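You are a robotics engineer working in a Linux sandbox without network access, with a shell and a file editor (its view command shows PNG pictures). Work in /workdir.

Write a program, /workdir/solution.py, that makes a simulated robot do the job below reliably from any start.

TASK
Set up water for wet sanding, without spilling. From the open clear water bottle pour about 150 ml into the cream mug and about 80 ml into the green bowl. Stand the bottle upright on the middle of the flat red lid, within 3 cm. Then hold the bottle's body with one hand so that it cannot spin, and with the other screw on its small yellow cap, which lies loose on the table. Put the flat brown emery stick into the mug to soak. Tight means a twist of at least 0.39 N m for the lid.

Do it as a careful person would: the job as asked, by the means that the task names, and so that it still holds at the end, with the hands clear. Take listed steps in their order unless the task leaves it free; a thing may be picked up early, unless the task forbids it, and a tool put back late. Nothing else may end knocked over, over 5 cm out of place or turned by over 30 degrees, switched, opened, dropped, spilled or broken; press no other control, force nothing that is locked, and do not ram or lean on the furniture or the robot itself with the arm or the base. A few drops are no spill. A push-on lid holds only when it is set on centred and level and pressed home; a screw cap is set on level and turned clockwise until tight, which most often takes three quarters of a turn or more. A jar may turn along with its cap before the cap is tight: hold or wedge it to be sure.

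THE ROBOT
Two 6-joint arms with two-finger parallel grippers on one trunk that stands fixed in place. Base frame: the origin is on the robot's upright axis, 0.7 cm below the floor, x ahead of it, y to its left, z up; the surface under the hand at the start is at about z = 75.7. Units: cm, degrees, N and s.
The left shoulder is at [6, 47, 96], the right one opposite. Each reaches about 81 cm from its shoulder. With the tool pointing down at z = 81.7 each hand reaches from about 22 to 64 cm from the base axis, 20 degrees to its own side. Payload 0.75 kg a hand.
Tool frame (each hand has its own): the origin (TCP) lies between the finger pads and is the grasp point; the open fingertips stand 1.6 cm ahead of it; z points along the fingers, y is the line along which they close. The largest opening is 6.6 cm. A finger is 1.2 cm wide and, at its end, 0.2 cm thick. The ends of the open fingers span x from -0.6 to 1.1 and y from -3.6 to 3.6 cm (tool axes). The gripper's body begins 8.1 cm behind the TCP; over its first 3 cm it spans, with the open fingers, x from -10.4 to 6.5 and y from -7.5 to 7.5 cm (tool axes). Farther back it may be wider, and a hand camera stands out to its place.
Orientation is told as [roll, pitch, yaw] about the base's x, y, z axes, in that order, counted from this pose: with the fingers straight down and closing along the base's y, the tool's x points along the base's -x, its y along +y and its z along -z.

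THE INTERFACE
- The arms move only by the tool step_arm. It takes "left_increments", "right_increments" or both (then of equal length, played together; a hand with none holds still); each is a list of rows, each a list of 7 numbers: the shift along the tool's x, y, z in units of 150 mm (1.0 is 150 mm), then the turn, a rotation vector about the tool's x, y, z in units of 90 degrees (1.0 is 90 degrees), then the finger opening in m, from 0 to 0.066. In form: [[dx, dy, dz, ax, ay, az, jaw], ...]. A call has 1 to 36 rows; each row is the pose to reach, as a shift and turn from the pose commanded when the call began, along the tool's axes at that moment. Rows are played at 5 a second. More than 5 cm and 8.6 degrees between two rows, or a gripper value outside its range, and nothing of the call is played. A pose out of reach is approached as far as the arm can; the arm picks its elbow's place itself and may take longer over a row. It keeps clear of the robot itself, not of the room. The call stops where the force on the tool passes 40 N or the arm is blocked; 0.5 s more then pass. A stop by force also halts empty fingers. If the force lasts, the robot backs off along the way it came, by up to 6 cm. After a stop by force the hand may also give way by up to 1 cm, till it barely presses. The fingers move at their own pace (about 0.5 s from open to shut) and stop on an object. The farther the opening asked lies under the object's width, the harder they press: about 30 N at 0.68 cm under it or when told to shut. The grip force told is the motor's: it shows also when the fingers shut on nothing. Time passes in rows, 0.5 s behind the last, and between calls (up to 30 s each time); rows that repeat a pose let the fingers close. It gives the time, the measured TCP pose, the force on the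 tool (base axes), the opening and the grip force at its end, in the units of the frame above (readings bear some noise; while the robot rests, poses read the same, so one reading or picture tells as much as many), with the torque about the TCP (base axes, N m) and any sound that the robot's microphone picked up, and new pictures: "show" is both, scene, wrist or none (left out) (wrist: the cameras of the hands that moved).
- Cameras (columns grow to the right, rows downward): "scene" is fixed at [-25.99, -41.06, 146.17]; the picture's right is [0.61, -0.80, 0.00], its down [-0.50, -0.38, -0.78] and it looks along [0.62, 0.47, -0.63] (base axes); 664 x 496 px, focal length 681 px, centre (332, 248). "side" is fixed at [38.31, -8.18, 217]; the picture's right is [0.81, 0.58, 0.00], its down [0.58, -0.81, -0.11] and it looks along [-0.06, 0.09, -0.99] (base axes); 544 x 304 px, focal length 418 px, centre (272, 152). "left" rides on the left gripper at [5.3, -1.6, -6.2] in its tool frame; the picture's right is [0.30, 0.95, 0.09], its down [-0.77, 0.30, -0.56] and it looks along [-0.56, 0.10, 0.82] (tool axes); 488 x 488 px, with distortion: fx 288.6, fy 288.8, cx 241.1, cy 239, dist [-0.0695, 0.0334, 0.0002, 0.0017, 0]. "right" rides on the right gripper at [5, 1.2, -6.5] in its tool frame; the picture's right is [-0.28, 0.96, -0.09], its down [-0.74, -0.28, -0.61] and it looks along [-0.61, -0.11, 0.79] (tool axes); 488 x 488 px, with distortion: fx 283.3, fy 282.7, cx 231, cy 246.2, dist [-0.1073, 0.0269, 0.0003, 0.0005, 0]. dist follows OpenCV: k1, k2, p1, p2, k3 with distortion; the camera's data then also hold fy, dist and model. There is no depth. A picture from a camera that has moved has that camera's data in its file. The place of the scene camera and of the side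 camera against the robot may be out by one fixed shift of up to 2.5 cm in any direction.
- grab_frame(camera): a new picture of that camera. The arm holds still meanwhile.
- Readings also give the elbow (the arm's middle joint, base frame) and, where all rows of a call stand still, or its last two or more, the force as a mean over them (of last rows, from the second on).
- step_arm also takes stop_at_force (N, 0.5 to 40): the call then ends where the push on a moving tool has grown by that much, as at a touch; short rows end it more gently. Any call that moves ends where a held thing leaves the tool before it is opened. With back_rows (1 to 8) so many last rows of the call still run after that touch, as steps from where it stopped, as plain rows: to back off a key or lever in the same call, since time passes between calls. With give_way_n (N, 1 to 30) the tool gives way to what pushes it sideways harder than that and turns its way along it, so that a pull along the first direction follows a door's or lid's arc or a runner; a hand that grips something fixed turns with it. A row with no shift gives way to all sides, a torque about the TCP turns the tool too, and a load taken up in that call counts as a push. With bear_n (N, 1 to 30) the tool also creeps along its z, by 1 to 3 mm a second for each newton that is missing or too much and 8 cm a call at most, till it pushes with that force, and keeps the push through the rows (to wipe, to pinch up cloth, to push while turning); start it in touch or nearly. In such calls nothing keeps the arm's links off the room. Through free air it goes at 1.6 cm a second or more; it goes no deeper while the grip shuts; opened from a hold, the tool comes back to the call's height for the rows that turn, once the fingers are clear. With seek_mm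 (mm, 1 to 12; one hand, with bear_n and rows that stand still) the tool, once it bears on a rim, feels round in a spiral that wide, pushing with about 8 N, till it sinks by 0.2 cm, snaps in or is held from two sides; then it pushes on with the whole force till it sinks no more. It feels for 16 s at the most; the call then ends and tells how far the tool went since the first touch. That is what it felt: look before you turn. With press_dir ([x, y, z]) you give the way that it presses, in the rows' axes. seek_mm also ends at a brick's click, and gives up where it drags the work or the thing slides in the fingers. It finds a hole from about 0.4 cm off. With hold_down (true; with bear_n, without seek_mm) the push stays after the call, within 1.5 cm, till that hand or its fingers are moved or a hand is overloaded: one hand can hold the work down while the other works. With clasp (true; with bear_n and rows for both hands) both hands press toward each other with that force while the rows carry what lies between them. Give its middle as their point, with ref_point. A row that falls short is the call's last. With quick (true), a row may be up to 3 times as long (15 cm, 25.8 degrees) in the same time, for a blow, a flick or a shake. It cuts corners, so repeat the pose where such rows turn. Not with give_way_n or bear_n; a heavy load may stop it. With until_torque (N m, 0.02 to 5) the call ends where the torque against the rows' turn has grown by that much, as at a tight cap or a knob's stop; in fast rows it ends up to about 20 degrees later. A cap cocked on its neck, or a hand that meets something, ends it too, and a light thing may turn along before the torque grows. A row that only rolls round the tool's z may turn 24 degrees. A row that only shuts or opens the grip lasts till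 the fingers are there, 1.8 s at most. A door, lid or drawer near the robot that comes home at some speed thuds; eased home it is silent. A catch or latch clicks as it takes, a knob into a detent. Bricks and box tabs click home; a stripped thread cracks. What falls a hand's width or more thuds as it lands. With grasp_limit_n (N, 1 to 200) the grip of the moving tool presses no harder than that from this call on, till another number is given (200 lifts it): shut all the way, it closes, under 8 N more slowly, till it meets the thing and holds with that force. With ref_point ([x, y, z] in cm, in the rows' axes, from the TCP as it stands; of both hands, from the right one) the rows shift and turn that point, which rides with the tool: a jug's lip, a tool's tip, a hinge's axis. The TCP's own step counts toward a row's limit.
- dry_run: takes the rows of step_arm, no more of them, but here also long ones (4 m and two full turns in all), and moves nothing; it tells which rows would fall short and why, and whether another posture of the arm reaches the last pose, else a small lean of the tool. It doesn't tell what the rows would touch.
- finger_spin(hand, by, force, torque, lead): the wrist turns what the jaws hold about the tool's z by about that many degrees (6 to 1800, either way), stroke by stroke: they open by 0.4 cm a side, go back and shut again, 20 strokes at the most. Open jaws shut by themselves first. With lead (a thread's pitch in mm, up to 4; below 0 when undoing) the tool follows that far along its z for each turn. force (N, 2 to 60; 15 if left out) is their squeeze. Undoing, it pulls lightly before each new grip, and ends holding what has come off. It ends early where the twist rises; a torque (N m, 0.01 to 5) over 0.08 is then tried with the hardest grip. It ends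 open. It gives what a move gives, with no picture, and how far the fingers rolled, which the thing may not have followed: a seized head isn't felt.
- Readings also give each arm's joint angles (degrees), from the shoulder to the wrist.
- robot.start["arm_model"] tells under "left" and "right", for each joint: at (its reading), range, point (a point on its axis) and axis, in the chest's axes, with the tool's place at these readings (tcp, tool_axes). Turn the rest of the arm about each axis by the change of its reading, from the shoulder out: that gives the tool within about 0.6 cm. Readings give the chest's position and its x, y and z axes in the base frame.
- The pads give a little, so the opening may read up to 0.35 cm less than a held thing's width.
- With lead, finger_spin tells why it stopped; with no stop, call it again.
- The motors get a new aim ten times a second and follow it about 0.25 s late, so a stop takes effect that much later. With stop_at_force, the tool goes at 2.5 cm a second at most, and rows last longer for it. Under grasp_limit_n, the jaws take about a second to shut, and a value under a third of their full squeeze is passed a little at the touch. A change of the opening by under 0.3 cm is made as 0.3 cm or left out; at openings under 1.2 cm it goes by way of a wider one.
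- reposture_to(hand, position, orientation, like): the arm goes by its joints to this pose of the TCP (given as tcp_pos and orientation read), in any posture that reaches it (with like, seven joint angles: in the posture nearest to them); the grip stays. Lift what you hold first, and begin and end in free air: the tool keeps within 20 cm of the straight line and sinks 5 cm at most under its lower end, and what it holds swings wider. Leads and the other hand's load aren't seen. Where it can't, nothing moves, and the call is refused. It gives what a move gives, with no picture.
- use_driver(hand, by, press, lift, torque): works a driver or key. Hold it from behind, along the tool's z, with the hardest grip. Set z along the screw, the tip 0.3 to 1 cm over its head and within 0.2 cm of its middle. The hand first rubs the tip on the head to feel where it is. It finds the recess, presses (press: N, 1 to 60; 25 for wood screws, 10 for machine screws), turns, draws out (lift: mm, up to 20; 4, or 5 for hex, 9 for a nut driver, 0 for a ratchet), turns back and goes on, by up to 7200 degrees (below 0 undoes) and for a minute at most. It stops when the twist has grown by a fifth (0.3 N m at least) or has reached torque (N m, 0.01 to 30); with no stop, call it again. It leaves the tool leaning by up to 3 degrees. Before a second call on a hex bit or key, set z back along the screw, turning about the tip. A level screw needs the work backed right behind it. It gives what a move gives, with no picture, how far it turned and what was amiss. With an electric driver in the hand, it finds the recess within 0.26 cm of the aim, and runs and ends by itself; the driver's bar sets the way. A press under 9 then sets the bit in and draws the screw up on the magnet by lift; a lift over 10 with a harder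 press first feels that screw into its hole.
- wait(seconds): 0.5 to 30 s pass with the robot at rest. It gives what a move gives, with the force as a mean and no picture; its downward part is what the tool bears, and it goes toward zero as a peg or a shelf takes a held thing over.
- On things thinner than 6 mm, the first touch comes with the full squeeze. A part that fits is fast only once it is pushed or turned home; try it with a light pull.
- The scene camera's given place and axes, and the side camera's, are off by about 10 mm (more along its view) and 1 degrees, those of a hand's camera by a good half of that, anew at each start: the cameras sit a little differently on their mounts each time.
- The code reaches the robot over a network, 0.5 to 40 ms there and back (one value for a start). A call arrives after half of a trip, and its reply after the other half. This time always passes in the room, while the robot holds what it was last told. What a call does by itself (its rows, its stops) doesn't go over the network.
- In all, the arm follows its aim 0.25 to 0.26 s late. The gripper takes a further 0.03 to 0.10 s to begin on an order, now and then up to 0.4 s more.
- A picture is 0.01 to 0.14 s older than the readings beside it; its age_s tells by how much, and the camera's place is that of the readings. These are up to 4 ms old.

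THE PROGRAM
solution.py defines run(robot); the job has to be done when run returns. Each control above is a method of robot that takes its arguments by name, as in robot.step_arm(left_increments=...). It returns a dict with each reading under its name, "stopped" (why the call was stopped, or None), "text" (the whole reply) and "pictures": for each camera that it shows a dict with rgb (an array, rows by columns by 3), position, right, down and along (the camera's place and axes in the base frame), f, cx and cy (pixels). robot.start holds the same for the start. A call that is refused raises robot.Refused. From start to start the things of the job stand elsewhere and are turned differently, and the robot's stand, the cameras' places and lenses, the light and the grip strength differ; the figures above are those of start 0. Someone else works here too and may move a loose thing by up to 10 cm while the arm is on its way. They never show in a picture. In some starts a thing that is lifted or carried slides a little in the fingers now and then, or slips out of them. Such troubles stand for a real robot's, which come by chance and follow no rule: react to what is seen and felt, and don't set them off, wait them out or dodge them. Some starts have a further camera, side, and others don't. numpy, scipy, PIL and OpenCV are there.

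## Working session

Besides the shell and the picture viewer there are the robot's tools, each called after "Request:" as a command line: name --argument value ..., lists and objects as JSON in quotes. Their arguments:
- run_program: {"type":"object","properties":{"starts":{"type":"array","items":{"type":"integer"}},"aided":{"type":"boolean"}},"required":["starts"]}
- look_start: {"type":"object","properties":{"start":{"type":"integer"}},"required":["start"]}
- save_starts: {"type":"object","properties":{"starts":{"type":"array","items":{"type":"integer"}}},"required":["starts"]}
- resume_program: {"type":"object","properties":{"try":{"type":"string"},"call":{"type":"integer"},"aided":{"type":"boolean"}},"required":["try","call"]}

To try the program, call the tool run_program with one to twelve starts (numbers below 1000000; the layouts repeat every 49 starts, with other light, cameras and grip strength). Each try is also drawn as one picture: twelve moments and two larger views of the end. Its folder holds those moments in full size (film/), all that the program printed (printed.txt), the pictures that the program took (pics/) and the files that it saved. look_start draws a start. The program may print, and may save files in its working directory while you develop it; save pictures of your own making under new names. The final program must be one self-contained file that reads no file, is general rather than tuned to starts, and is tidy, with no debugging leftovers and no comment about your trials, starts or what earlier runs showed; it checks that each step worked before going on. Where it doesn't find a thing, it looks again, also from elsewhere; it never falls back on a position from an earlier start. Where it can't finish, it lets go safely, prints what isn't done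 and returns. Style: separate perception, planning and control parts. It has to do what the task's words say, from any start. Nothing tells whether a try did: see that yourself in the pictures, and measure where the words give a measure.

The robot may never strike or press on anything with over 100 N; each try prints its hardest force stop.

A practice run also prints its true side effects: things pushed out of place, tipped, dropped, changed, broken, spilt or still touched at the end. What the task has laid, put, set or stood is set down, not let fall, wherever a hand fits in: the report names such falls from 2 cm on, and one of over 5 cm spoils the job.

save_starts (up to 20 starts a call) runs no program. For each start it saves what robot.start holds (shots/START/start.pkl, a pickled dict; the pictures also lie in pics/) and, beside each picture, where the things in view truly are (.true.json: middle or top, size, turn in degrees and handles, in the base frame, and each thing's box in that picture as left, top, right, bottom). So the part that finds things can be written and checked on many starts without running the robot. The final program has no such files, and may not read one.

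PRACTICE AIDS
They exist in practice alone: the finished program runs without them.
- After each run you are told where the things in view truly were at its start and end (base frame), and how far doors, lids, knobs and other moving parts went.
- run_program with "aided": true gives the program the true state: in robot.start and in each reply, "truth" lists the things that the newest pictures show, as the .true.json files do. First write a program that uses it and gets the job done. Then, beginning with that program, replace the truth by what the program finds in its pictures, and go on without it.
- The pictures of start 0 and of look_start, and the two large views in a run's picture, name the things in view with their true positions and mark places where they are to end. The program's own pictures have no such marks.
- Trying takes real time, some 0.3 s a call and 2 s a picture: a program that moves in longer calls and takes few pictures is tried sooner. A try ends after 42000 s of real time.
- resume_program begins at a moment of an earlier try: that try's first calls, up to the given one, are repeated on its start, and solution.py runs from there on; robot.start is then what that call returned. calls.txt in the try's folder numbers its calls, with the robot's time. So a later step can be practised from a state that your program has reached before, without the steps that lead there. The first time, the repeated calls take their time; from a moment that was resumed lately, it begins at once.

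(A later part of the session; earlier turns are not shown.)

```bash
cd /workdir/src; cat 90_steps*
```

```text
# ---------------------------------------------------------------- control: the steps of the job

class Job(Worker):
    def __init__(self, robot):
        super().__init__(robot)
        self.poured, self.dry_tilt = dict.fromkeys(PORTIONS, 0.0), 66.0

    def make_room(self):
        """Lay the cap or the stick aside if the bottle, once on the lid, might keep the hands from it."""
        arms = list(self.arms.values())
        for name, use in (("cap", plan_capping), ("stick", plan_soaking)):
            later = self.world.supposing("bottle", *bottle_stand(self.world)[:2, 3], LID_HEIGHT, margin=0.5)
            takers = [arm.supposing(world=later) for arm in arms]
            if not plan_taking(takers, name, use).side:
                aside = relay(takers, name, use, free_stands(self.world, name))
                if any(plan_grasp(arm, name, aside).side for arm in arms):
                    self.set_down(*self.take(name, aside))

    def pour(self, vessel):
        """One hand tips the bottle while the other hand's camera reads the level; a short portion is topped up."""
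        world = self.world
        arm, plan = self.bring("bottle", pouring(self.arms.values(), vessel), vessel)
        watcher, planned = arm.other, world.foot(vessel)
        toward, spin = (choices[plan.index] for choices in POUR_CHOICES)
        view = plan_watching(watcher, vessel, toward, arm.supposing(joints=plan.joints))
        if not view.side:
            raise Failed(f"the free hand cannot look into the {vessel}")
        watcher.travel(view.joints[0])
        arm.line(plan.tools[0])
        if not self.glance(watcher, vessel, fixed=False) or norm(world.foot(vessel) - planned) > 2:
            raise Failed(f"the {vessel} is not where it was")
        gauge = Gauge(vessel, world.foot(vessel), world.newest[watcher.side], self.poured[vessel])
        for enough in (0.92, 0.9, 0.88, 0.85):
            self.tip(arm, gauge, lambda tilts: tipped_bottle(world, vessel, toward, spin, tilts) @ arm.grip)
            arm.call("wait", seconds=2)
            self.poured[vessel] = np.median([self.measure(arm, gauge) for _ in range(3)])
            if self.poured[vessel] > enough * PORTIONS[vessel]:
                return
        raise Failed(f"the {vessel} got only about {self.poured[vessel]:.0f} ml")

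    def measure(self, arm, gauge):
        """The vessel's content, by a new picture from the hand that does not hold the bottle."""
        picture = self.pictures(arm.other.side)[0]
        if not gauge.shows_vessel(picture):
            raise Failed(f"the {gauge.vessel} is no longer seen under the bottle")
        return gauge.read(picture)

    def tip(self, arm, gauge, tools_at):
        """Tip the bottle a little further with each picture, more slowly toward the end, and then back."""
        vessel = gauge.vessel
        first, last = LIP_WAYS[vessel][[0, -1], 0]
        tilt, readings = self.dry_tilt, [self.poured[vessel]]
        try:
            arm.line(*tools_at(np.linspace(first, tilt, 8)), pace=1.0)
            for _ in range(120):
                self.poured[vessel], flow = trend(readings)
                missing = PORTIONS[vessel] - self.poured[vessel]
                if missing < AFTERFLOWS[vessel] * flow or tilt > last + 3:
                    break
                if flow > 2:
                    self.dry_tilt = tilt - 4
                wanted = np.clip(missing / 6, 4, 9)
                ml_per_degree = np.interp(tilt, (72, 80), (7, 20))
                tilt += np.clip(2 * wanted - flow, 0, wanted) / ml_per_degree
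                arm.play(arm.follow(tools_at(np.array([tilt]))), free=False)
                readings.append(self.measure(arm, gauge))
        finally:
            arm.play(arm.follow(tools_at(np.linspace(tilt - 5, first, 8))))

    def on_lid(self):
        offset = self.world.foot("bottle") - self.world.foot("lid")
        return norm(offset[:2]) < 2.7 and not any(arm.load == "bottle" for arm in self.arms.values())

    def stand_bottle(self):
        if self.on_lid():
            return
        arm, plan = self.bring("bottle", plan_standing, "lid")
        self.set_down(arm, plan)
        self.locate(arm, "bottle")
        if not self.on_lid():
            raise Failed("the bottle stands off the lid's middle")

    def set_cap(self):
        """One hand sets the cap on the neck while the other looks on from the side."""
        world = self.world
        arm, plan = self.bring("cap", plan_capping, "bottle")
        view = plan_side_view(arm.other, arm.supposing(joints=plan.joints))
        if view.side:
            arm.other.travel(view.joints[0])
        self.dab(arm, plan.tools[1:])
        self.let_go(arm, plan)
        world.put("cap", *world.foot("bottle")[:2])
        if not is_seated(self.cap_offset(world.stand("bottle") @ pose(CAP_SEAT * EZ))):
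            raise Failed("the cap did not stay on the neck")
        del world.places["cap"]
        world.shapes["bottle"] = CAPPED_BOTTLE

    def cap_offset(self, expected):
        return cap_on_neck(self.snap(*MIRROR), expected, self.world.stand("bottle"))

    def dab(self, arm, way):
        """Dab the cap on the neck, correcting the aim each time, until it sinks over the rim."""
        arm.line(way[0], shifted(way[1], 1.3 * EZ), pace=0.4)
        way = shifted(way, arm.tool[:3, 3] - self.cap_offset(arm.held)[:3, 3] - way[1, :3, 3])
        for spot in [*circle(0, 0, 5), *circle(0.15, 0, 7)]:
            arm.line(shifted(way[0], spot), pace=0.5)
            arm.line(shifted(way[1], spot - 0.35 * EZ), pace=0.25, free=False)
            cap = self.cap_offset(arm.held)
            if is_seated(cap):
                return
            way = shifted(way, (spot - cap[:3, 3]) * [0.75, 0.75, 0])
        arm.line(way[0], pace=0.5)
        raise Failed("the cap does not sink over the neck")

    def screw_cap(self):
        """One hand holds the bottle where it stands while the other turns the cap."""
        hold = cheapest(plan_steadying(arm, arm.other) for arm in self.arms.values())
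        if not hold.side or any(arm.load for arm in self.arms.values()):
            return self.screw_cap_aloft()
        holder = self.arms[hold.side]
        holder.other.park()
        if not self.reach(holder, "bottle", hold, OPEN):
            raise Failed("the bottle was not where it had been")
        try:
            holder.set_jaw(0, 5, grasp_limit_n=SQUEEZES["bottle"])
            self.turn_cap(holder)
        finally:
            self.let_go(holder, hold)
        self.locate(holder, "bottle")

    def screw_cap_aloft(self):
        """Where only one hand reaches the lid, it holds the bottle out to the other."""
        holder, plan = self.take("bottle", plan_offering)
        holder.travel(plan.joints[2])
        grip, taken_from = holder.grip, self.world.places["bottle"]
        self.world.put("bottle", *holder.held[:3, 3] - self.world.table_height * EZ)
        try:
            self.turn_cap(holder.hold(None, None))
        finally:
            holder.hold("bottle", grip)
            self.world.places["bottle"] = taken_from

    def turn_cap(self, holder):
        spinner = holder.other
        plan = plan_screwing(spinner, holder)
        if abs(holder.opening - WIDTHS["bottle"]) > 0.9 or not plan.side:
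            raise Failed("the bottle is not held well")
        self.sure_of = "bottle"
        if not self.reach(spinner, "bottle", plan, OPENINGS["cap"]):
            raise Failed("the cap was not seen on the bottle")
        try:
            self.tighten(spinner)
        finally:
            self.let_go(spinner, plan)
            spinner.park()

    def stroke(self, arm, seat, degrees, squeeze, torque):
        """Turn the cap once and take the open fingers back. Tells how far it went and whether the torque was met."""
        arm.settle(seat, 0.25)
        arm.set_jaw(0, 4, grasp_limit_n=squeeze)
        if abs(arm.opening - WIDTHS["cap"]) > 0.4:
            raise Failed("the fingers missed the cap")
        before = arm.joints[5]
        met = arm.roll(degrees, abs(degrees) / 8, until_torque=torque)
        turned = (arm.joints[5] - before) * MIRROR[arm.side]
        arm.set_jaw(4.0, 2)
        arm.roll(-turned, 15)
        return turned, met

    def tighten(self, arm):
        """Run the cap down with a light grip, then twist it home with a firm one. If it binds early, back off first."""
        seat, total = arm.tool, 0.0
        for _ in range(20):
            turned, met = self.stroke(arm, shifted(seat, -min(total, 270) / 900 * EZ), STROKE, 15, 0.15)
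            total += turned
            if met and total > 130:
                break
            if met:
                for _ in range(int(total / STROKE) + 2):
                    self.stroke(arm, seat, -STROKE, 20, 0.6)
                total = 0.0
        else:
            raise Failed("the cap does not run down its thread")
        if not any(self.stroke(arm, shifted(seat, -0.3 * EZ), 18, 45, torque)[1]
                   for torque in (CAP_TORQUE, CAP_TORQUE, 0.48, 0.43)):
            raise Failed("the cap does not get tight")

    def soak_stick(self):
        arm, plan = self.bring("stick", plan_soaking, "mug")
        arm.other.park()
        arm.line(plan.tools[0])
        arm.line(*plan.tools[1:3], pace=0.8, free=False)
        if not arm.grips_something():
            raise Failed("the stick left the fingers")
        mug, yaw = self.world.foot("mug"), heading(arm.held[:3, 0])
        arm.set_jaw(OPENINGS["stick"], 5)
        arm.hold(None, None).line(plan.tools[3], pace=0.8)
        arm.set_jaw(OPEN)
        self.world.put("stick", *mug[:2], 15.0, yaw)
        self.world.handles["stick"] = yaw
        if not shows_stick(self.look_around(arm, mug + 12 * EZ, "stick"), mug):
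            self.world.put("stick", *mug[:2])
            self.find("stick")
            raise Failed("the stick does not stand in the mug")

    def attempt(self, step):
        """Do a step, trying again if it goes wrong."""
        for tries_left in range(4, -1, -1):
            try:
                return step()
            except Failed:
                with suppress(Failed):
                    self.recover()
                if not tries_left:
                    raise


def run(robot):
    job = Job(robot)
    steps = [("find the things", job.survey),
             ("make room", job.make_room),
             ("pour into the mug", partial(job.pour, "mug")),
             ("pour into the bowl", partial(job.pour, "bowl")),
             ("stand the bottle on the lid", job.stand_bottle),
             ("set the cap on", job.set_cap),
             ("screw the cap tight", job.screw_cap),
             ("leave the bottle on the lid's middle", job.stand_bottle),
             ("put the stick into the mug", job.soak_stick)]
    try:
        while steps:
            job.attempt(steps[0][1])
            del steps[0]
        print("Done: about {mug:.0f} ml in the mug and {bowl:.0f} ml in the bowl.".format(**job.poured))
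    except Failed as failure:
        print(f"Not done: {', '.join(name for name, _ in steps)} ({failure}).")
    job.retire()
```

```bash
ps aux | grep -E "mock|mq" | head; ls -la /tmp/mq0.txt; ls /tmp/m | wc -l; cat /workdir/dev/mq.sh; cd /workdir/src; cat 00* 05* 80*
```

```text
agent    10236  0.0  0.1   5260  4144 ?        S    23:59   0:00 sh mq.sh range(49)
agent    10336  0.0  0.0   4320  2644 ?        S    23:59   0:00 grep -E mock|mq
-rw-r--r-- 1 agent agent 0 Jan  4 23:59 /tmp/mq0.txt
49
Q=1 python3 mock.py "$@" 2>&1 | grep -v '^ *$' | sed 's/<run_path>.Failed//; s/ pics [0-9]*//' | cut -c1-700
import copy
import itertools
from collections import namedtuple
from contextlib import suppress
from functools import partial

import cv2
import numpy as np
from numpy.linalg import inv, norm
from scipy import ndimage
from scipy.sparse.csgraph import dijkstra
from scipy.spatial.transform import Rotation

# ---------------------------------------------------------------- the job and its things (cm, degrees, ml, N)

PORTIONS = {"mug": 150.0, "bowl": 80.0}
CAP_TORQUE = 0.55

NOMINAL_TABLE = 75.5
BENCH_EDGE, BENCH_TOP = 19.8, 83.6
BOTTLE_HEIGHT, LIP_RADIUS, LID_HEIGHT = 21.3, 1.1, 2.3
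CAP_SEAT = 20.7

# Heights inside a vessel, from its floor to its mouth, and its radius there.
INSIDES = {"mug": np.array([[0.6, 3.2], [1.0, 3.45], [9.4, 3.55]]),
           "bowl": np.array([[0.35, 3.4], [0.5, 3.6], [1.5, 3.9], [2.5, 4.2], [3.9, 5.05]])}
# Weights of red, green and blue that tell a vessel's dry wall from water.
WALL_COLOURS = {"mug": [0.5, 0.5, -1.0], "bowl": [-0.25, 0.5, -0.25]}
# For how many pictures' time the level read goes on rising once the bottle tips back.
AFTERFLOWS = {"mug": 0.3, "bowl": 1.2}

# Half length, half width and corner radius of the room that a thing takes up, and its height.
BLOCKS = {"bottle": (0, 0, 3.3, 14.5), "mug": (0, 0, 4.0, 9.6), "bowl": (0, 0, 6.2, 4.5),
          "lid": (5.6, 1.9, 3.0, 2.6), "cap": (0, 0, 1.5, 1.4), "stick": (7.9, 0.8, 0.1, 1.0)}
# Radius and height of the bottle's shoulder and of its neck.
BOTTLE_TOP = [(2.7, 17.5), (1.9, 22.0)]

# ---------------------------------------------------------------- control: looking and handling

SQUEEZES = {"bottle": 22, "cap": 24, "stick": 20}


class Worker:
    """Both arms and all cameras: finds things, picks them up and sets them down."""

    def __init__(self, robot):
        self.link = Link(robot)
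        self.world = World({side: Kinematics(side, robot.start) for side in MIRROR})
        self.arms = {side: Arm(side, self.world, self.link) for side in MIRROR}
        for side, arm in self.arms.items():
            arm.other = self.arms[OTHER[side]]
        self.fixed = [source for source in robot.start["pictures"] if source not in MIRROR]
        self.sure_of = None

    def snap(self, *sources):
        for picture in self.world.slack:
            picture.tints.clear()
        replies = [(source, self.link.call("grab_frame", camera=source)) for source in sources]
        return [self.world.develop(source, reply["pictures"][source], self.link.readings) for source, reply in replies]

    def pictures(self, *sources):
        """New pictures, in which what another hand carries is left out."""
        pictures = self.snap(*sources)
        for picture, arm in itertools.product(pictures, self.arms.values()):
            if arm.load and arm.side != picture.source:
                picture.hide(carry(arm.held, OUTLINES[arm.load]), 2)
        return pictures

    def survey(self):
        """Look over the table from above with both hands until every thing is found."""
        world, start = self.world, self.link.readings
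        pictures = [world.develop(source, data, start) for source, data in start["pictures"].items()]
        world.build(pictures)
        for spread in (10, 25, 45):
            middle = np.median([world.foot(name) for name in world.places] or [[38, 0, NOMINAL_TABLE]], axis=0)
            for arm in self.arms.values():
                arm.other.park()
                seen_from = []
                for across in np.linspace(spread, -spread, 5):
                    plan = plan_view(arm, middle + across * EY, (42, 52, 65), (60, 72, 48, 38), arm.other, None, seen_from)
                    if plan.side:
                        arm.travel(plan.joints[0])
                        seen_from.append(arm.joints)
                        pictures += self.pictures(arm.side)
            arm.park()
            pictures += self.pictures(*self.fixed)
            world.build(pictures)
            if len(world.places) == len(SHAPES):
                break
        else:
            raise Failed("not found: " + ", ".join(set(SHAPES) - set(world.places)))
        for name in ("mug", "stick"):
            world.find_handle(name, pictures)
        world.learn_cloth(pictures)
        world.map_table(pictures)

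    def glance(self, arm, name, fixed=True):
        """Update the world by new pictures. Tells whether this hand's camera shows the thing."""
        world = self.world
        pictures = self.pictures(arm.side, *(self.fixed if fixed else ()))
        if arm.load:
            seen = seen_in_hand(pictures[0], arm.load, arm.held)
            arm.hold(arm.load, arm.grip if seen is None else inv(seen) @ arm.tool)
        world.put(name, *world.places[name].where)
        shown = False
        for thing in sorted(set(world.places) - {arm.load, arm.other.load}):
            before = world.places[thing]
            found = world.observe(thing, pictures, within=12)
            shown |= thing == name and any(sighting.picture is pictures[0] for sighting in found)
            if world.places[thing] is not before and thing in world.handles:
                world.find_handle(thing, pictures)
        world.adjust()
        return shown

    def find(self, name):
        """Look for a thing around its last place, from ever farther off, until a hand camera shows it."""
        world, pictures, seen_from = self.world, [], []
        for distance in (28, 32, 40, 50, 55, 60):
            plan = cheapest(plan_view(arm, world.frame(name)[:3, 3], (distance, distance + 10), (65, 80, 50, 36),
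                                      arm.other, name, [q for side, q in seen_from if side == arm.side])
                            for arm in self.arms.values() if arm.jaw > 0)
            if plan.side:
                self.arms[plan.side].travel(plan.joints[0])
                seen_from.append((plan.side, plan.joints[0]))
                pictures += self.pictures(plan.side)
            found = world.observe(name, pictures + self.pictures(*self.fixed), within=distance / 2, needed=0.7)
            if any(sighting.picture.source in MIRROR for sighting in found):
                break
        if not found:
            raise Failed(f"the {name} is not to be seen")
        self.sure_of = name
        world.adjust()
        if name in world.handles:
            world.find_handle(name, pictures)

    def locate(self, arm, name):
        if not self.glance(arm, name):
            self.find(name)

    def look_around(self, arm, point, subject):
        """Pictures of a point from two sides."""
        pictures = []
        for _ in range(2):
            plan = plan_view(arm, point, (20, 27, 35), (25, 40), arm.other, subject, [p.joints for p in pictures])
            if plan.side:
                arm.travel(plan.joints[0])
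            pictures += self.pictures(arm.side)
        return pictures

    def reach(self, arm, name, plan, opening):
        """Bring the open fingers round a thing, guided by the hand camera. Tells whether it was still there."""
        world, way = self.world, inv(self.world.stand(name)) @ plan.tools
        if abs(arm.opening - opening) > 0.3:
            arm.set_jaw(opening, 1)
        arm.travel(plan.joints[0])
        for stage in (0, 1):
            shown = self.glance(arm, name, fixed=stage == 0) or stage == 1 or self.sure_of == name
            near, grip = world.stand(name) @ way[1:3]
            if not shown or norm(small_vector(inv(grip) @ plan.tools[2]) / np.repeat([1, 5], 3)) > 1.3:
                arm.line(plan.tools[0])
                self.find(name)
                return False
            arm.line(near, pace=1.0)
        self.sure_of = None
        arm.settle(near, 0.2)
        arm.line(grip, pace=0.5)
        arm.settle(grip, 0.2)
        return True

    def grasp(self, arm, name):
        arm.set_jaw(0, 5, grasp_limit_n=SQUEEZES[name])
        grip = inv(self.world.stand(name)) @ arm.tool
        if not SHAPES[name].long:
            grip = spun(EZ, 90 - heading(grip[:3, 1])) @ grip
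        arm.hold(name, shifted(grip, -grip[1, 3] * EY))

    def let_go(self, arm, plan=None):
        """Open the fingers and draw back the way they came."""
        way = plan.tools if plan else way_to_grip(arm.load, arm.grip)
        look, near = arm.tool @ inv(way[2]) @ way[:2]
        arm.set_jaw(OPENINGS.get(arm.load) or min(arm.opening + 1.5, OPEN))
        arm.hold(None, None)
        arm.line(near, pace=0.6)
        arm.line(look)

    def pick_up(self, name, plan):
        arm = self.arms[plan.side]
        arm.other.park()
        if not self.reach(arm, name, plan, OPENINGS[name]):
            return
        self.grasp(arm, name)
        if arm.grips_something():
            arm.line(shifted(arm.tool, 7 * EZ), pace=1.0)
        if not arm.grips_something():
            self.let_go(arm)
            self.find(name)

    def set_down(self, arm, plan):
        """Set the thing held on its stand and let go of it."""
        stand = plan.tools[2] @ inv(arm.grip)
        arm.other.park()
        arm.travel(plan.joints[1])
        arm.line(shifted(plan.tools[2], 1.2 * EZ), pace=1.0)
        arm.settle(shifted(plan.tools[2], 1.2 * EZ), 0.2)
        arm.line(shifted(plan.tools[2], -(0.8 if arm.load == "bottle" else 0.15) * EZ), pace=0.25, free=False)
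        height = stand[2, 3] - self.world.table_height
        self.world.put(arm.load, *arm.held[:2, 3], height * (height > 1), heading(stand[:3, 0]))
        if arm.load in self.world.handles:
            self.world.handles[arm.load] = heading(stand[:3, 0])
        self.let_go(arm)

    def take(self, name, use):
        """Get a thing into a hand that can make this use of it, setting it down for a new grip if need be."""
        arms = list(self.arms.values())
        for tries in range(8):
            holder = next((arm for arm in arms if arm.load == name), None)
            if holder:
                direct, plan = use(holder), Plan()
                if not direct.side or (tries < 3 and direct.cost > min(use_costs(holder.other, name, use)) + 5):
                    plan = relay(arms, name, use, free_stands(self.world, name))(holder)
                if plan.cost < direct.cost + 7 * (name != "bottle"):
                    self.set_down(holder, plan)
                elif direct.side:
                    return holder, direct
            else:
                plan = plan_taking(arms, name, use)
                if plan.side:
                    self.pick_up(name, plan)
            if not plan.side:
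                break
        raise Failed(f"the {name} could not be taken in a way that serves")

    def bring(self, name, use, target):
        """Carry a thing to where its use begins, and correct the plan by a look at it and at the target."""
        for _ in range(4):
            arm, plan = self.take(name, use)
            way = shifted(plan.tools @ inv(arm.grip), -self.world.foot(target))
            arm.other.park()
            arm.travel(plan.joints[0])
            self.locate(arm, target)
            tools = shifted(way, self.world.foot(target)) @ arm.grip
            if norm(tools[-1] - plan.tools[-1]) < 1.5:
                return arm, plan._replace(tools=tools)
        raise Failed(f"the {name} could not be brought to the {target}")

    def recover(self):
        """After a step went wrong, look for anything that has left the fingers."""
        for arm in self.arms.values():
            name = arm.load
            if name and not arm.grips_something():
                self.world.put(name, *arm.held[:2, 3], yaw=heading(arm.held[:3, 0]))
                arm.hold(None, None).set_jaw(OPEN)
                arm.line(shifted(arm.tool, 5 * EZ))
                self.find(name)

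    def retire(self):
        """Set down on bare cloth whatever is still held, and draw both arms back."""
        for arm in sorted(self.arms.values(), key=lambda arm: not arm.load):
            with suppress(Failed):
                if arm.load:
                    stands = [self.world.stand(arm.load), *free_stands(self.world, arm.load)]
                    plan = plan_approach(arm, arm.load, [arm.grip], stands)
                    if plan.side:
                        self.set_down(arm, plan)
            with suppress(Failed):
                arm.park()
```

```bash
cd /workdir/src; cat 60* 70*
```

```text
# ---------------------------------------------------------------- planning: grasps, views and the moves of each step

def pinch(along, pitch, roll):
    """A grip by the fingertips, whose lowest corner stays just over the table."""
    axes = tool_axes(180, pitch, roll)
    height = 0.05 + 0.55 * np.sin(np.radians(pitch)) + 0.7 * abs(np.cos(np.radians(pitch)))
    return pose([along, 0, height] - 1.1 * axes[:, 2], axes)


GRIPS = {"bottle": [pose(10 * EZ, tool_axes(0, pitch)) for pitch in (15, 24)],
         "cap": [pinch(0, pitch, 180) for pitch in (45, 56, 70, 90, 110, 128)],
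         "stick": [pinch(*choice) for choice in itertools.product((5.5, 3), (42, 55, 72, 90, 108, 128), (0, 180))]}
STEADYING_GRIPS = [pose(10.6 * EZ, tool_axes(0, pitch)) for pitch in (0, 7, 14, 20)]
SCREWING_GRIP = shifted(pinch(0, 90, 180), 0.1 * EZ)
STROKE = 60
WIDTHS = {"bottle": 5.8, "cap": 2.9, "stick": 1.7}
OPENINGS = {"bottle": OPEN, "cap": 4.6, "stick": 3.6}
YAWS = np.arange(0, 360, 10)

# The lip's way as the bottle tips: tilt, distance short of the vessel's middle, height over the table.
LIP_WAYS = {"mug": np.array([[52, 3.5, 18.4], [64, 1.2, 14.2], [72, 0.5, 12.0], [82, 0.5, 11.4], [95, 0.5, 11.5]]),
            "bowl": np.array([[58, 4.0, 16.6], [70, 2.5, 12.2], [80, 1.0, 8.2], [88, 1.0, 7.6], [101, 1.0, 7.4]])}


def way_to_grip(name, grip):
    """Three poses of the tool in the thing's frame: to look from, to go in from, and the grip itself.

    The open fingers barely span the bottle, so they come down over its shoulder, which centres it.
    """
    if name == "bottle":
        return shifted(grip, [[-6, 0, 17 - grip[2, 3]], [0, 0, 17 - grip[2, 3]], [0, 0, 0]])
    return grip @ pose(np.outer([-9, -3, 0], EZ))


def plan_approach(limb, name, grips, stands, costs=0.0):
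    """How the hand gets to a thing, or away from it, with the best of some stands and grips (costs: stands by grips)."""
    yaws = np.zeros(1) if SHAPES[name].long else YAWS
    ways = spun(EZ, yaws)[:, None] @ np.array([way_to_grip(name, grip) for grip in grips])[:, None]
    tools = np.array(stands)[:, None, None, None] @ ways
    costs = np.broadcast_to(np.asarray(costs)[..., None], tools.shape[:3]).ravel()
    bare = limb.supposing(opening=OPENINGS[name], cargo=NO_BALLS)
    return choose(bare, Room(limb.world, [name]), tools.reshape(-1, 3, 4, 4), costs)


def after_grasp(limb, name, grip, joints):
    return limb.supposing(joints=joints, opening=WIDTHS[name]).hold(name, grip)


def plan_grasp(limb, name, use):
    """The approach that best serves a use of the thing; the plan's index tells its grip."""
    plans = []
    for index, grip in enumerate(GRIPS[name]):
        plan = plan_approach(limb.supposing(load=name), name, [grip], [limb.world.stand(name)])
        if plan.side:
            cost = plan.cost + use(after_grasp(limb, name, grip, plan.joints[0])).cost
            plans.append(plan._replace(cost=cost, index=index))
    return cheapest(plans)


def use_costs(limb, name, use):
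    """What a use of a thing would cost this arm in each of the grips."""
    return np.array([use(after_grasp(limb, name, grip, PARKED * [1, 1, 1, 1, -1, 1])).cost for grip in GRIPS[name]])


def free_stands(world, name):
    """Stands on bare cloth for a thing, as near to both shoulders as can be."""
    room = Room(world, [name])
    yaws = np.arange(0, 360, 30) if SHAPES[name].long else np.zeros(1)
    stands = pose(world.free_spots[:, None], turn(EZ, yaws))
    length = BLOCKS[name][0] * np.outer(np.linspace(-1, 1, 9), EX)
    points = carry(stands, length)
    gaps = np.minimum(room.gaps(points), room.clutter_gaps(points)).min(axis=2) - sum(BLOCKS[name][1:3])
    reach = np.max([norm(world.free_spots - arm.shoulder, axis=1) for arm in world.kinematics.values()], axis=0)
    chosen = []
    for i in np.argsort(reach - 2 * np.minimum(gaps.max(axis=1), 4)):
        if gaps[i].max() > 2 and all(norm(world.free_spots[i] - world.free_spots[k]) > 3.5 for k in chosen):
            chosen.append(i)
    return stands[chosen[:24]][gaps[chosen[:24]] > 2]


def relay(takers, name, use, stands):
    """A use for whoever has the thing: to set it on a stand from which a taker can pick it up for the real use."""
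    later = [use_costs(taker, name, use) for taker in takers]
    costs = [[min(plan_approach(taker.supposing(load=name), name, GRIPS[name], [stand], cost).cost
                  for taker, cost in zip(takers, later))] for stand in stands]
    return lambda limb: plan_approach(limb, name, [limb.grip], stands, costs) if costs else Plan()


def plan_taking(limbs, name, use):
    """The grasp that serves a use, or else one from which the thing can be set down and gripped anew."""
    plan = cheapest(plan_grasp(limb, name, use) for limb in limbs)
    if plan.side:
        return plan
    passing = relay(limbs, name, use, free_stands(limbs[0].world, name))
    return cheapest(plan_grasp(limb, name, passing) for limb in limbs)


def plan_view(limb, target, distances, elevations, other=None, subject=None, unlike=(), taste=None):
    """A posture, unlike some earlier ones, in which the hand camera sees a point; `taste` prices the view's angles."""
    world = limb.world
    distance, azimuth, elevation, roll = combinations(distances, YAWS[::2], elevations, YAWS[::4])
    axes = tool_axes(azimuth, elevation, roll)
    aim = [0.55 * MIRROR[limb.side], -0.55, 1] if limb.load == "bottle" else [0, -0.3, 1]
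    eyes = pose(target - axes[..., 2] * distance[:, None], axes)
    tools = eyes @ inv(world.mount(limb.side) @ pose(axes=turn_onto(EZ, aim)))
    sight = np.linspace(eyes[:, :3, 3], target + EZ, 14, axis=1)[:, 1:]
    carried = [arm.load for arm in (limb, other) if arm]
    costs = 15 * ramp(Room(world, carried + [subject], other).gaps(sight).min(axis=1), 2.5, 0) * bool(subject)
    costs = costs + 0.15 * (distance - distances[0]) + 0.1 * np.abs(elevation - elevations[0])
    if taste:
        costs = costs + taste(azimuth, elevation)
    for joints in unlike:
        apart = small_vector(inv(world.tool(limb.side, joints)) @ tools)
        costs = costs + 6 * np.exp(-norm(apart[:, :3], axis=1) / 15) + 6 * np.exp(-norm(apart[:, 3:], axis=1) / 50)
    if limb.load == "bottle":
        costs = np.where((tools @ inv(limb.grip))[:, 2, 2] > 0.55, costs, np.inf)
    return choose(limb, Room(world, carried, other), tools[:, None], costs)


def tipped_bottle(world, vessel, toward, spin, tilts):
    """Frames of the bottle as it tips toward an azimuth over a vessel; `spin` turns it about its own axis."""
    way = LIP_WAYS[vessel]
    short, height = (np.interp(tilts, way[:, 0], way[:, k]) for k in (1, 2))
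    lips = pose(np.stack([-short, 0 * short, height], axis=-1), turn(EY, tilts))
    return (pose(world.foot(vessel), turn(EZ, toward)) @ lips
            @ pose([-LIP_RADIUS, 0, -BOTTLE_HEIGHT], turn(EZ, spin)))


POUR_CHOICES = combinations(YAWS, [spin for spin in range(-110, 111, 10) if abs(spin) > 20])


def plan_watching(limb, vessel, toward, pourer=None):
    """A view into a vessel from before or beside the bottle, past the other arm in all its pouring postures."""
    def taste(azimuth, elevation):
        aside = np.abs((azimuth - toward) % 360 - 180)
        return np.interp(aside, (40, 90, 120), (0, 4, 40)) + 6 * ramp(elevation, 52, 39)

    mouth = limb.world.foot(vessel) + BLOCKS[vessel][3] * EZ
    elevations = (56, 62, 50, 44, 39) if vessel == "mug" else (56, 50, 44, 37, 30)
    return plan_view(limb, mouth, (22, 26, 31, 37, 44, 52, 62, 73, 85), elevations, pourer, vessel, taste=taste)


def pouring(limbs, vessel):
    """The use of the bottle for pouring, in a direction that lets the other hand watch."""
    toward, spin = POUR_CHOICES
    costs = {}
    for watcher in limbs:
        watcher = watcher.supposing(world=watcher.world.supposing("bottle", 0, 0)).hold(None, None)
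        views = [min(plan_watching(watcher, vessel, azimuth).cost, 80) for azimuth in YAWS[::2]]
        costs[OTHER[watcher.side]] = np.interp(toward, YAWS[::2], views, period=360) / 2 + 2 * ramp(abs(spin), 80, 30)

    def plan_pour(limb):
        bottles = tipped_bottle(limb.world, vessel, toward[:, None], spin[:, None], LIP_WAYS[vessel][:, 0])
        return choose(limb, Room(limb.world, ["bottle"]), bottles @ limb.grip, costs[limb.side])

    return plan_pour


def bottle_stand(world):
    """The bottle goes on the lid's middle, a little toward an arm that would barely reach its cap or its body."""
    lid = world.stand("lid")
    near, far = sorted((carry(inv(lid), arm.shoulder) * [1, 1, 0] for arm in world.kinematics.values()), key=norm)
    toward = unit(near) * ramp(norm(near), 49, 54) + unit(far) * ramp(norm(far), 73, 78)
    return lid @ pose(toward * [2.1, 0.5, 0] + LID_HEIGHT * EZ)


def plan_standing(limb):
    return plan_approach(limb, "bottle", [limb.grip], [bottle_stand(limb.world)])


def plan_capping(limb, other=None):
    """The hand comes down on the neck, at first leaning back to spare its reach, with its camera looking under the cap.

    If the other hand holds the bottle, a stroke of screwing follows.
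    """
    neck = limb.world.foot("bottle") + CAP_SEAT * EZ
    back = unit((limb.kinematics.shoulder - neck) * [1, 1, 0])
    way = pose(neck + np.outer([3.4, 2, 0], EZ), turn(np.cross(EZ, back), np.array([9, 2, 0])))
    tools = way @ spun(EZ, YAWS)[:, None] @ limb.grip
    if other:
        tools = np.concatenate([tools, tools[:, 2:] @ spun(EZ, np.array([0.5, 1.1]) * STROKE)], axis=1)
    slant = angle_between((limb.grip @ limb.world.mount(limb.side))[:3, 3], EZ)
    room = Room(limb.world, ["cap", "bottle"], other)
    return choose(limb.supposing(opening=OPENINGS["cap"]), room, tools, np.interp(slant, (20, 27, 50), (40, 4, 0)))


def plan_side_view(limb, capper):
    """A level view of the neck, across that of the hand which holds the cap."""
    neck = limb.world.foot("bottle") + CAP_SEAT * EZ
    closing = heading(capper.tool[-1, :3, 1])
    return plan_view(limb, neck, (17, 21, 26, 34, 45, 58, 72), (2, 8, 15), capper,
                     taste=lambda azimuth, _: 6 * np.abs(np.sin(np.radians(azimuth - closing))))


def plan_screwing(limb, holder):
    return plan_capping(limb.supposing(grip=SCREWING_GRIP), holder)


def plan_steadying(limb, other):
    """How one hand holds the standing bottle, counting what it costs the other to turn the cap."""
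    plans = [plan_approach(limb, "bottle", [grip], [limb.world.stand("bottle")]) for grip in STEADYING_GRIPS]
    return cheapest(plan._replace(cost=plan.cost + plan_screwing(other, limb.supposing(joints=plan.joints[2])).cost)
                    for plan in plans if plan.side)


def plan_offering(limb):
    """The bottle is held out toward the other arm."""
    shoulder = limb.world.kinematics[OTHER[limb.side]].shoulder
    stands = [pose(shoulder + [ahead, -34 * MIRROR[limb.side], up]) for ahead in (24, 29) for up in (-15, -11)]
    return plan_approach(limb, "bottle", [limb.grip], stands)


def plan_soaking(limb):
    """The stick goes into the mug with its abrasive end first, leaning nearly as it will rest; the hand draws back."""
    yaw, lean = combinations(YAWS, [-26, -20, -14, 14, 20, 26])
    ends = np.array([[0.3, 0, 13.0], [0.6, 0, 7.0], [1.8, 0, 1.5]]) * np.c_[np.sign(lean), lean * 0, lean**0][:, None]
    sticks = pose(ends, turn(EY, -90 - lean)[:, None]) @ pose([8, 0, -0.5])
    tools = pose(limb.world.foot("mug"), turn(EZ, yaw))[:, None] @ sticks @ limb.grip
    tools = np.concatenate([tools, tools[:, 2:] @ pose(-4 * EZ)], axis=1)
    bare = limb.supposing(opening=OPENINGS["stick"], cargo=NO_BALLS)
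    return choose(bare, Room(limb.world, ["stick"]), tools, 0.15 * abs(abs(lean) - 23))


# ---------------------------------------------------------------- control: one arm

class Stopped(Failed):
    """A move ended early."""


class Link:
    """The robot, with its newest readings."""

    def __init__(self, robot):
        self.robot, self.readings = robot, robot.start

    def call(self, name, **arguments):
        try:
            reply = getattr(self.robot, name)(**arguments)
        except self.robot.Refused as refusal:
            raise Failed(f"the robot refused {name}: {refusal}")
        if "left_tcp_pos" in reply:
            self.readings = reply
        return reply


class Arm(Limb):
    """Moves an arm, making up for the friction and the sag of its soft joints."""

    def __init__(self, side, world, link):
        super().__init__(side, world)
        self.link, self.other = link, None
        self.read()
        self.jaw, self.senses = min(self.opening, OPEN), np.zeros(6)
        self.aim, self.command = self.joints, self.joints + self.lead(self.joints)

    def lead(self, joints):
        """How far the command has to lie ahead of the joints, given the senses in which they last turned."""
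        droop = self.droop(joints)
        friction = [0.1, 0.4 + 0.45 * abs(droop), 0.35, 0.12, 0.24, 0.1]
        return self.senses * friction - [0, droop, 0.35, 0, 0, 0]

    def read(self):
        self.joints, self.opening = read_joints(self.link.readings, self.side), self.reading("opening")

    def reading(self, name):
        return self.link.readings[f"{self.side}_{name}"]

    def call(self, name, **arguments):
        reply = self.link.call(name, **arguments)
        self.read()
        self.other.read()
        if "commanded pose is now the measured" in reply["text"]:
            self.command = self.aim = self.joints
        return reply

    def step(self, moves, **options):
        """Play rows, given as shifts and turns from the commanded pose."""
        rows = np.c_[moves / np.repeat([15, 90], 3), np.full(len(moves), self.jaw / 100)]
        return self.call("step_arm", **{self.side + "_increments": rows.round(6).tolist()}, **options)

    def play(self, path, free=True):
        """Go through joint readings, one to a row. In free air, what is left over corrects later commands."""
        commands = [self.command]
        for wanted in path:
            moving = np.abs(wanted - self.aim) > 0.04
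            self.senses = np.where(moving, np.sign(wanted - self.aim), self.senses)
            self.aim = np.where(moving, wanted, self.aim)
            command = self.aim + self.lead(wanted)
            rows = int(self.efforts(np.array([commands[-1], command]), 4.7, 8.2)[0]) + 1
            commands += list(np.linspace(commands[-1], command, rows + 1)[1:])
        commands = commands[1:] + commands[-1:]
        for part in np.array_split(commands, -(-len(commands) // 36)):
            moves = small_vector(inv(self.kinematics.forward(self.command)) @ self.kinematics.forward(part))
            self.command = part[-1]
            stopped = self.step(moves)["stopped"]
            if stopped:
                self.command = self.aim = self.joints
                raise Stopped(stopped)
        if free:
            miss = self.joints - self.aim
            miss = miss - np.clip(0.35 * miss, -0.15, 0.15)
            self.command, self.aim = self.command + miss, self.aim + miss

    def efforts(self, path, shift, spin):
        """How many rows each piece of a joint path takes, at so many cm and degrees to the row."""
        tools = self.kinematics.forward(path)
        moves = small_vector(inv(tools[:-1]) @ tools[1:])
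        swings = np.abs(np.diff(path, axis=0)).max(axis=1)
        return np.max([norm(moves[:, :3], axis=1) / shift, norm(moves[:, 3:], axis=1) / spin, swings / 12], axis=0)

    def glide(self, corners, pace, free=True):
        """Go through the corners of a joint path at `pace` cm a row, starting and ending gently."""
        path = np.vstack([np.linspace(a, b, 12) for a, b in zip(corners, corners[1:])])
        done = np.r_[0, np.cumsum(self.efforts(path, pace, min(3 * pace, 7)))]
        rows = np.arange(int(done[-1]) + 3)
        speeds = np.minimum(np.minimum(rows, rows[::-1]) + 1, 3)
        times = np.cumsum(speeds) / speeds.sum() * done[-1]
        self.play(np.stack([np.interp(times, done, angles) for angles in path.T], axis=1), free)

    def follow(self, tools):
        """Joint readings for poses of the tool, in the arm's present posture."""
        path = self.solve(tools, self.bend)
        if self.kinematics.margin(path).min() < 0 or np.abs(np.diff(path, axis=0, prepend=[self.joints])).max() > 60:
            raise Failed(f"a move is out of the {self.side} arm's reach")
        return path

    def line(self, *tools, pace=1.5, free=True):
        self.glide(self.follow(through([self.tool, self.tool, *tools], 1.0, 3.0)), pace, free)

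    def settle(self, tool, within=0.12):
        for _ in range(3):
            if norm(self.tool[:3, 3] - tool[:3, 3]) > within:
                self.line(tool)

    def travel(self, goal):
        """Go to a posture by a clear way."""
        for attempt in range(4):
            if np.abs(self.joints - goal).max() < (6 if attempt else 1):
                return
            corners = route(self, Room(self.world, [self.load, self.other.load], self.other), goal)
            try:
                self.glide(corners, (2.0 if self.load else 3.2) / (1 + attempt))
            except Stopped:
                if self.load and not self.grips_something():
                    raise
        if np.abs(self.joints - goal).max() > 6:
            raise Failed(f"the {self.side} arm is held up on its way")

    def park(self):
        if np.abs(self.joints - PARKED)[:3].max() > 4:
            self.travel(np.r_[PARKED[:3], np.clip(self.joints[3:], [-170, -40, -170], [170, 40, 170])])

    def roll(self, degrees, per_row, **options):
        """Turn the last joint alone. Tells whether the torque asked for ended the turn."""
        angles = np.linspace(0, degrees, int(abs(degrees) / per_row) + 2)[1:]
        change = np.eye(6)[5] * MIRROR[self.side] * degrees
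        self.command, self.aim = self.command + change, self.aim + change
        stopped = self.step(np.outer(angles, np.eye(6)[5]), **options)["stopped"]
        return "torque" in (stopped or "")

    def set_jaw(self, opening, rows=3, **options):
        self.jaw = opening
        self.step(np.zeros((rows, 6)), **options)

    def grips_something(self):
        return abs(self.opening - WIDTHS[self.load]) < 0.9
```

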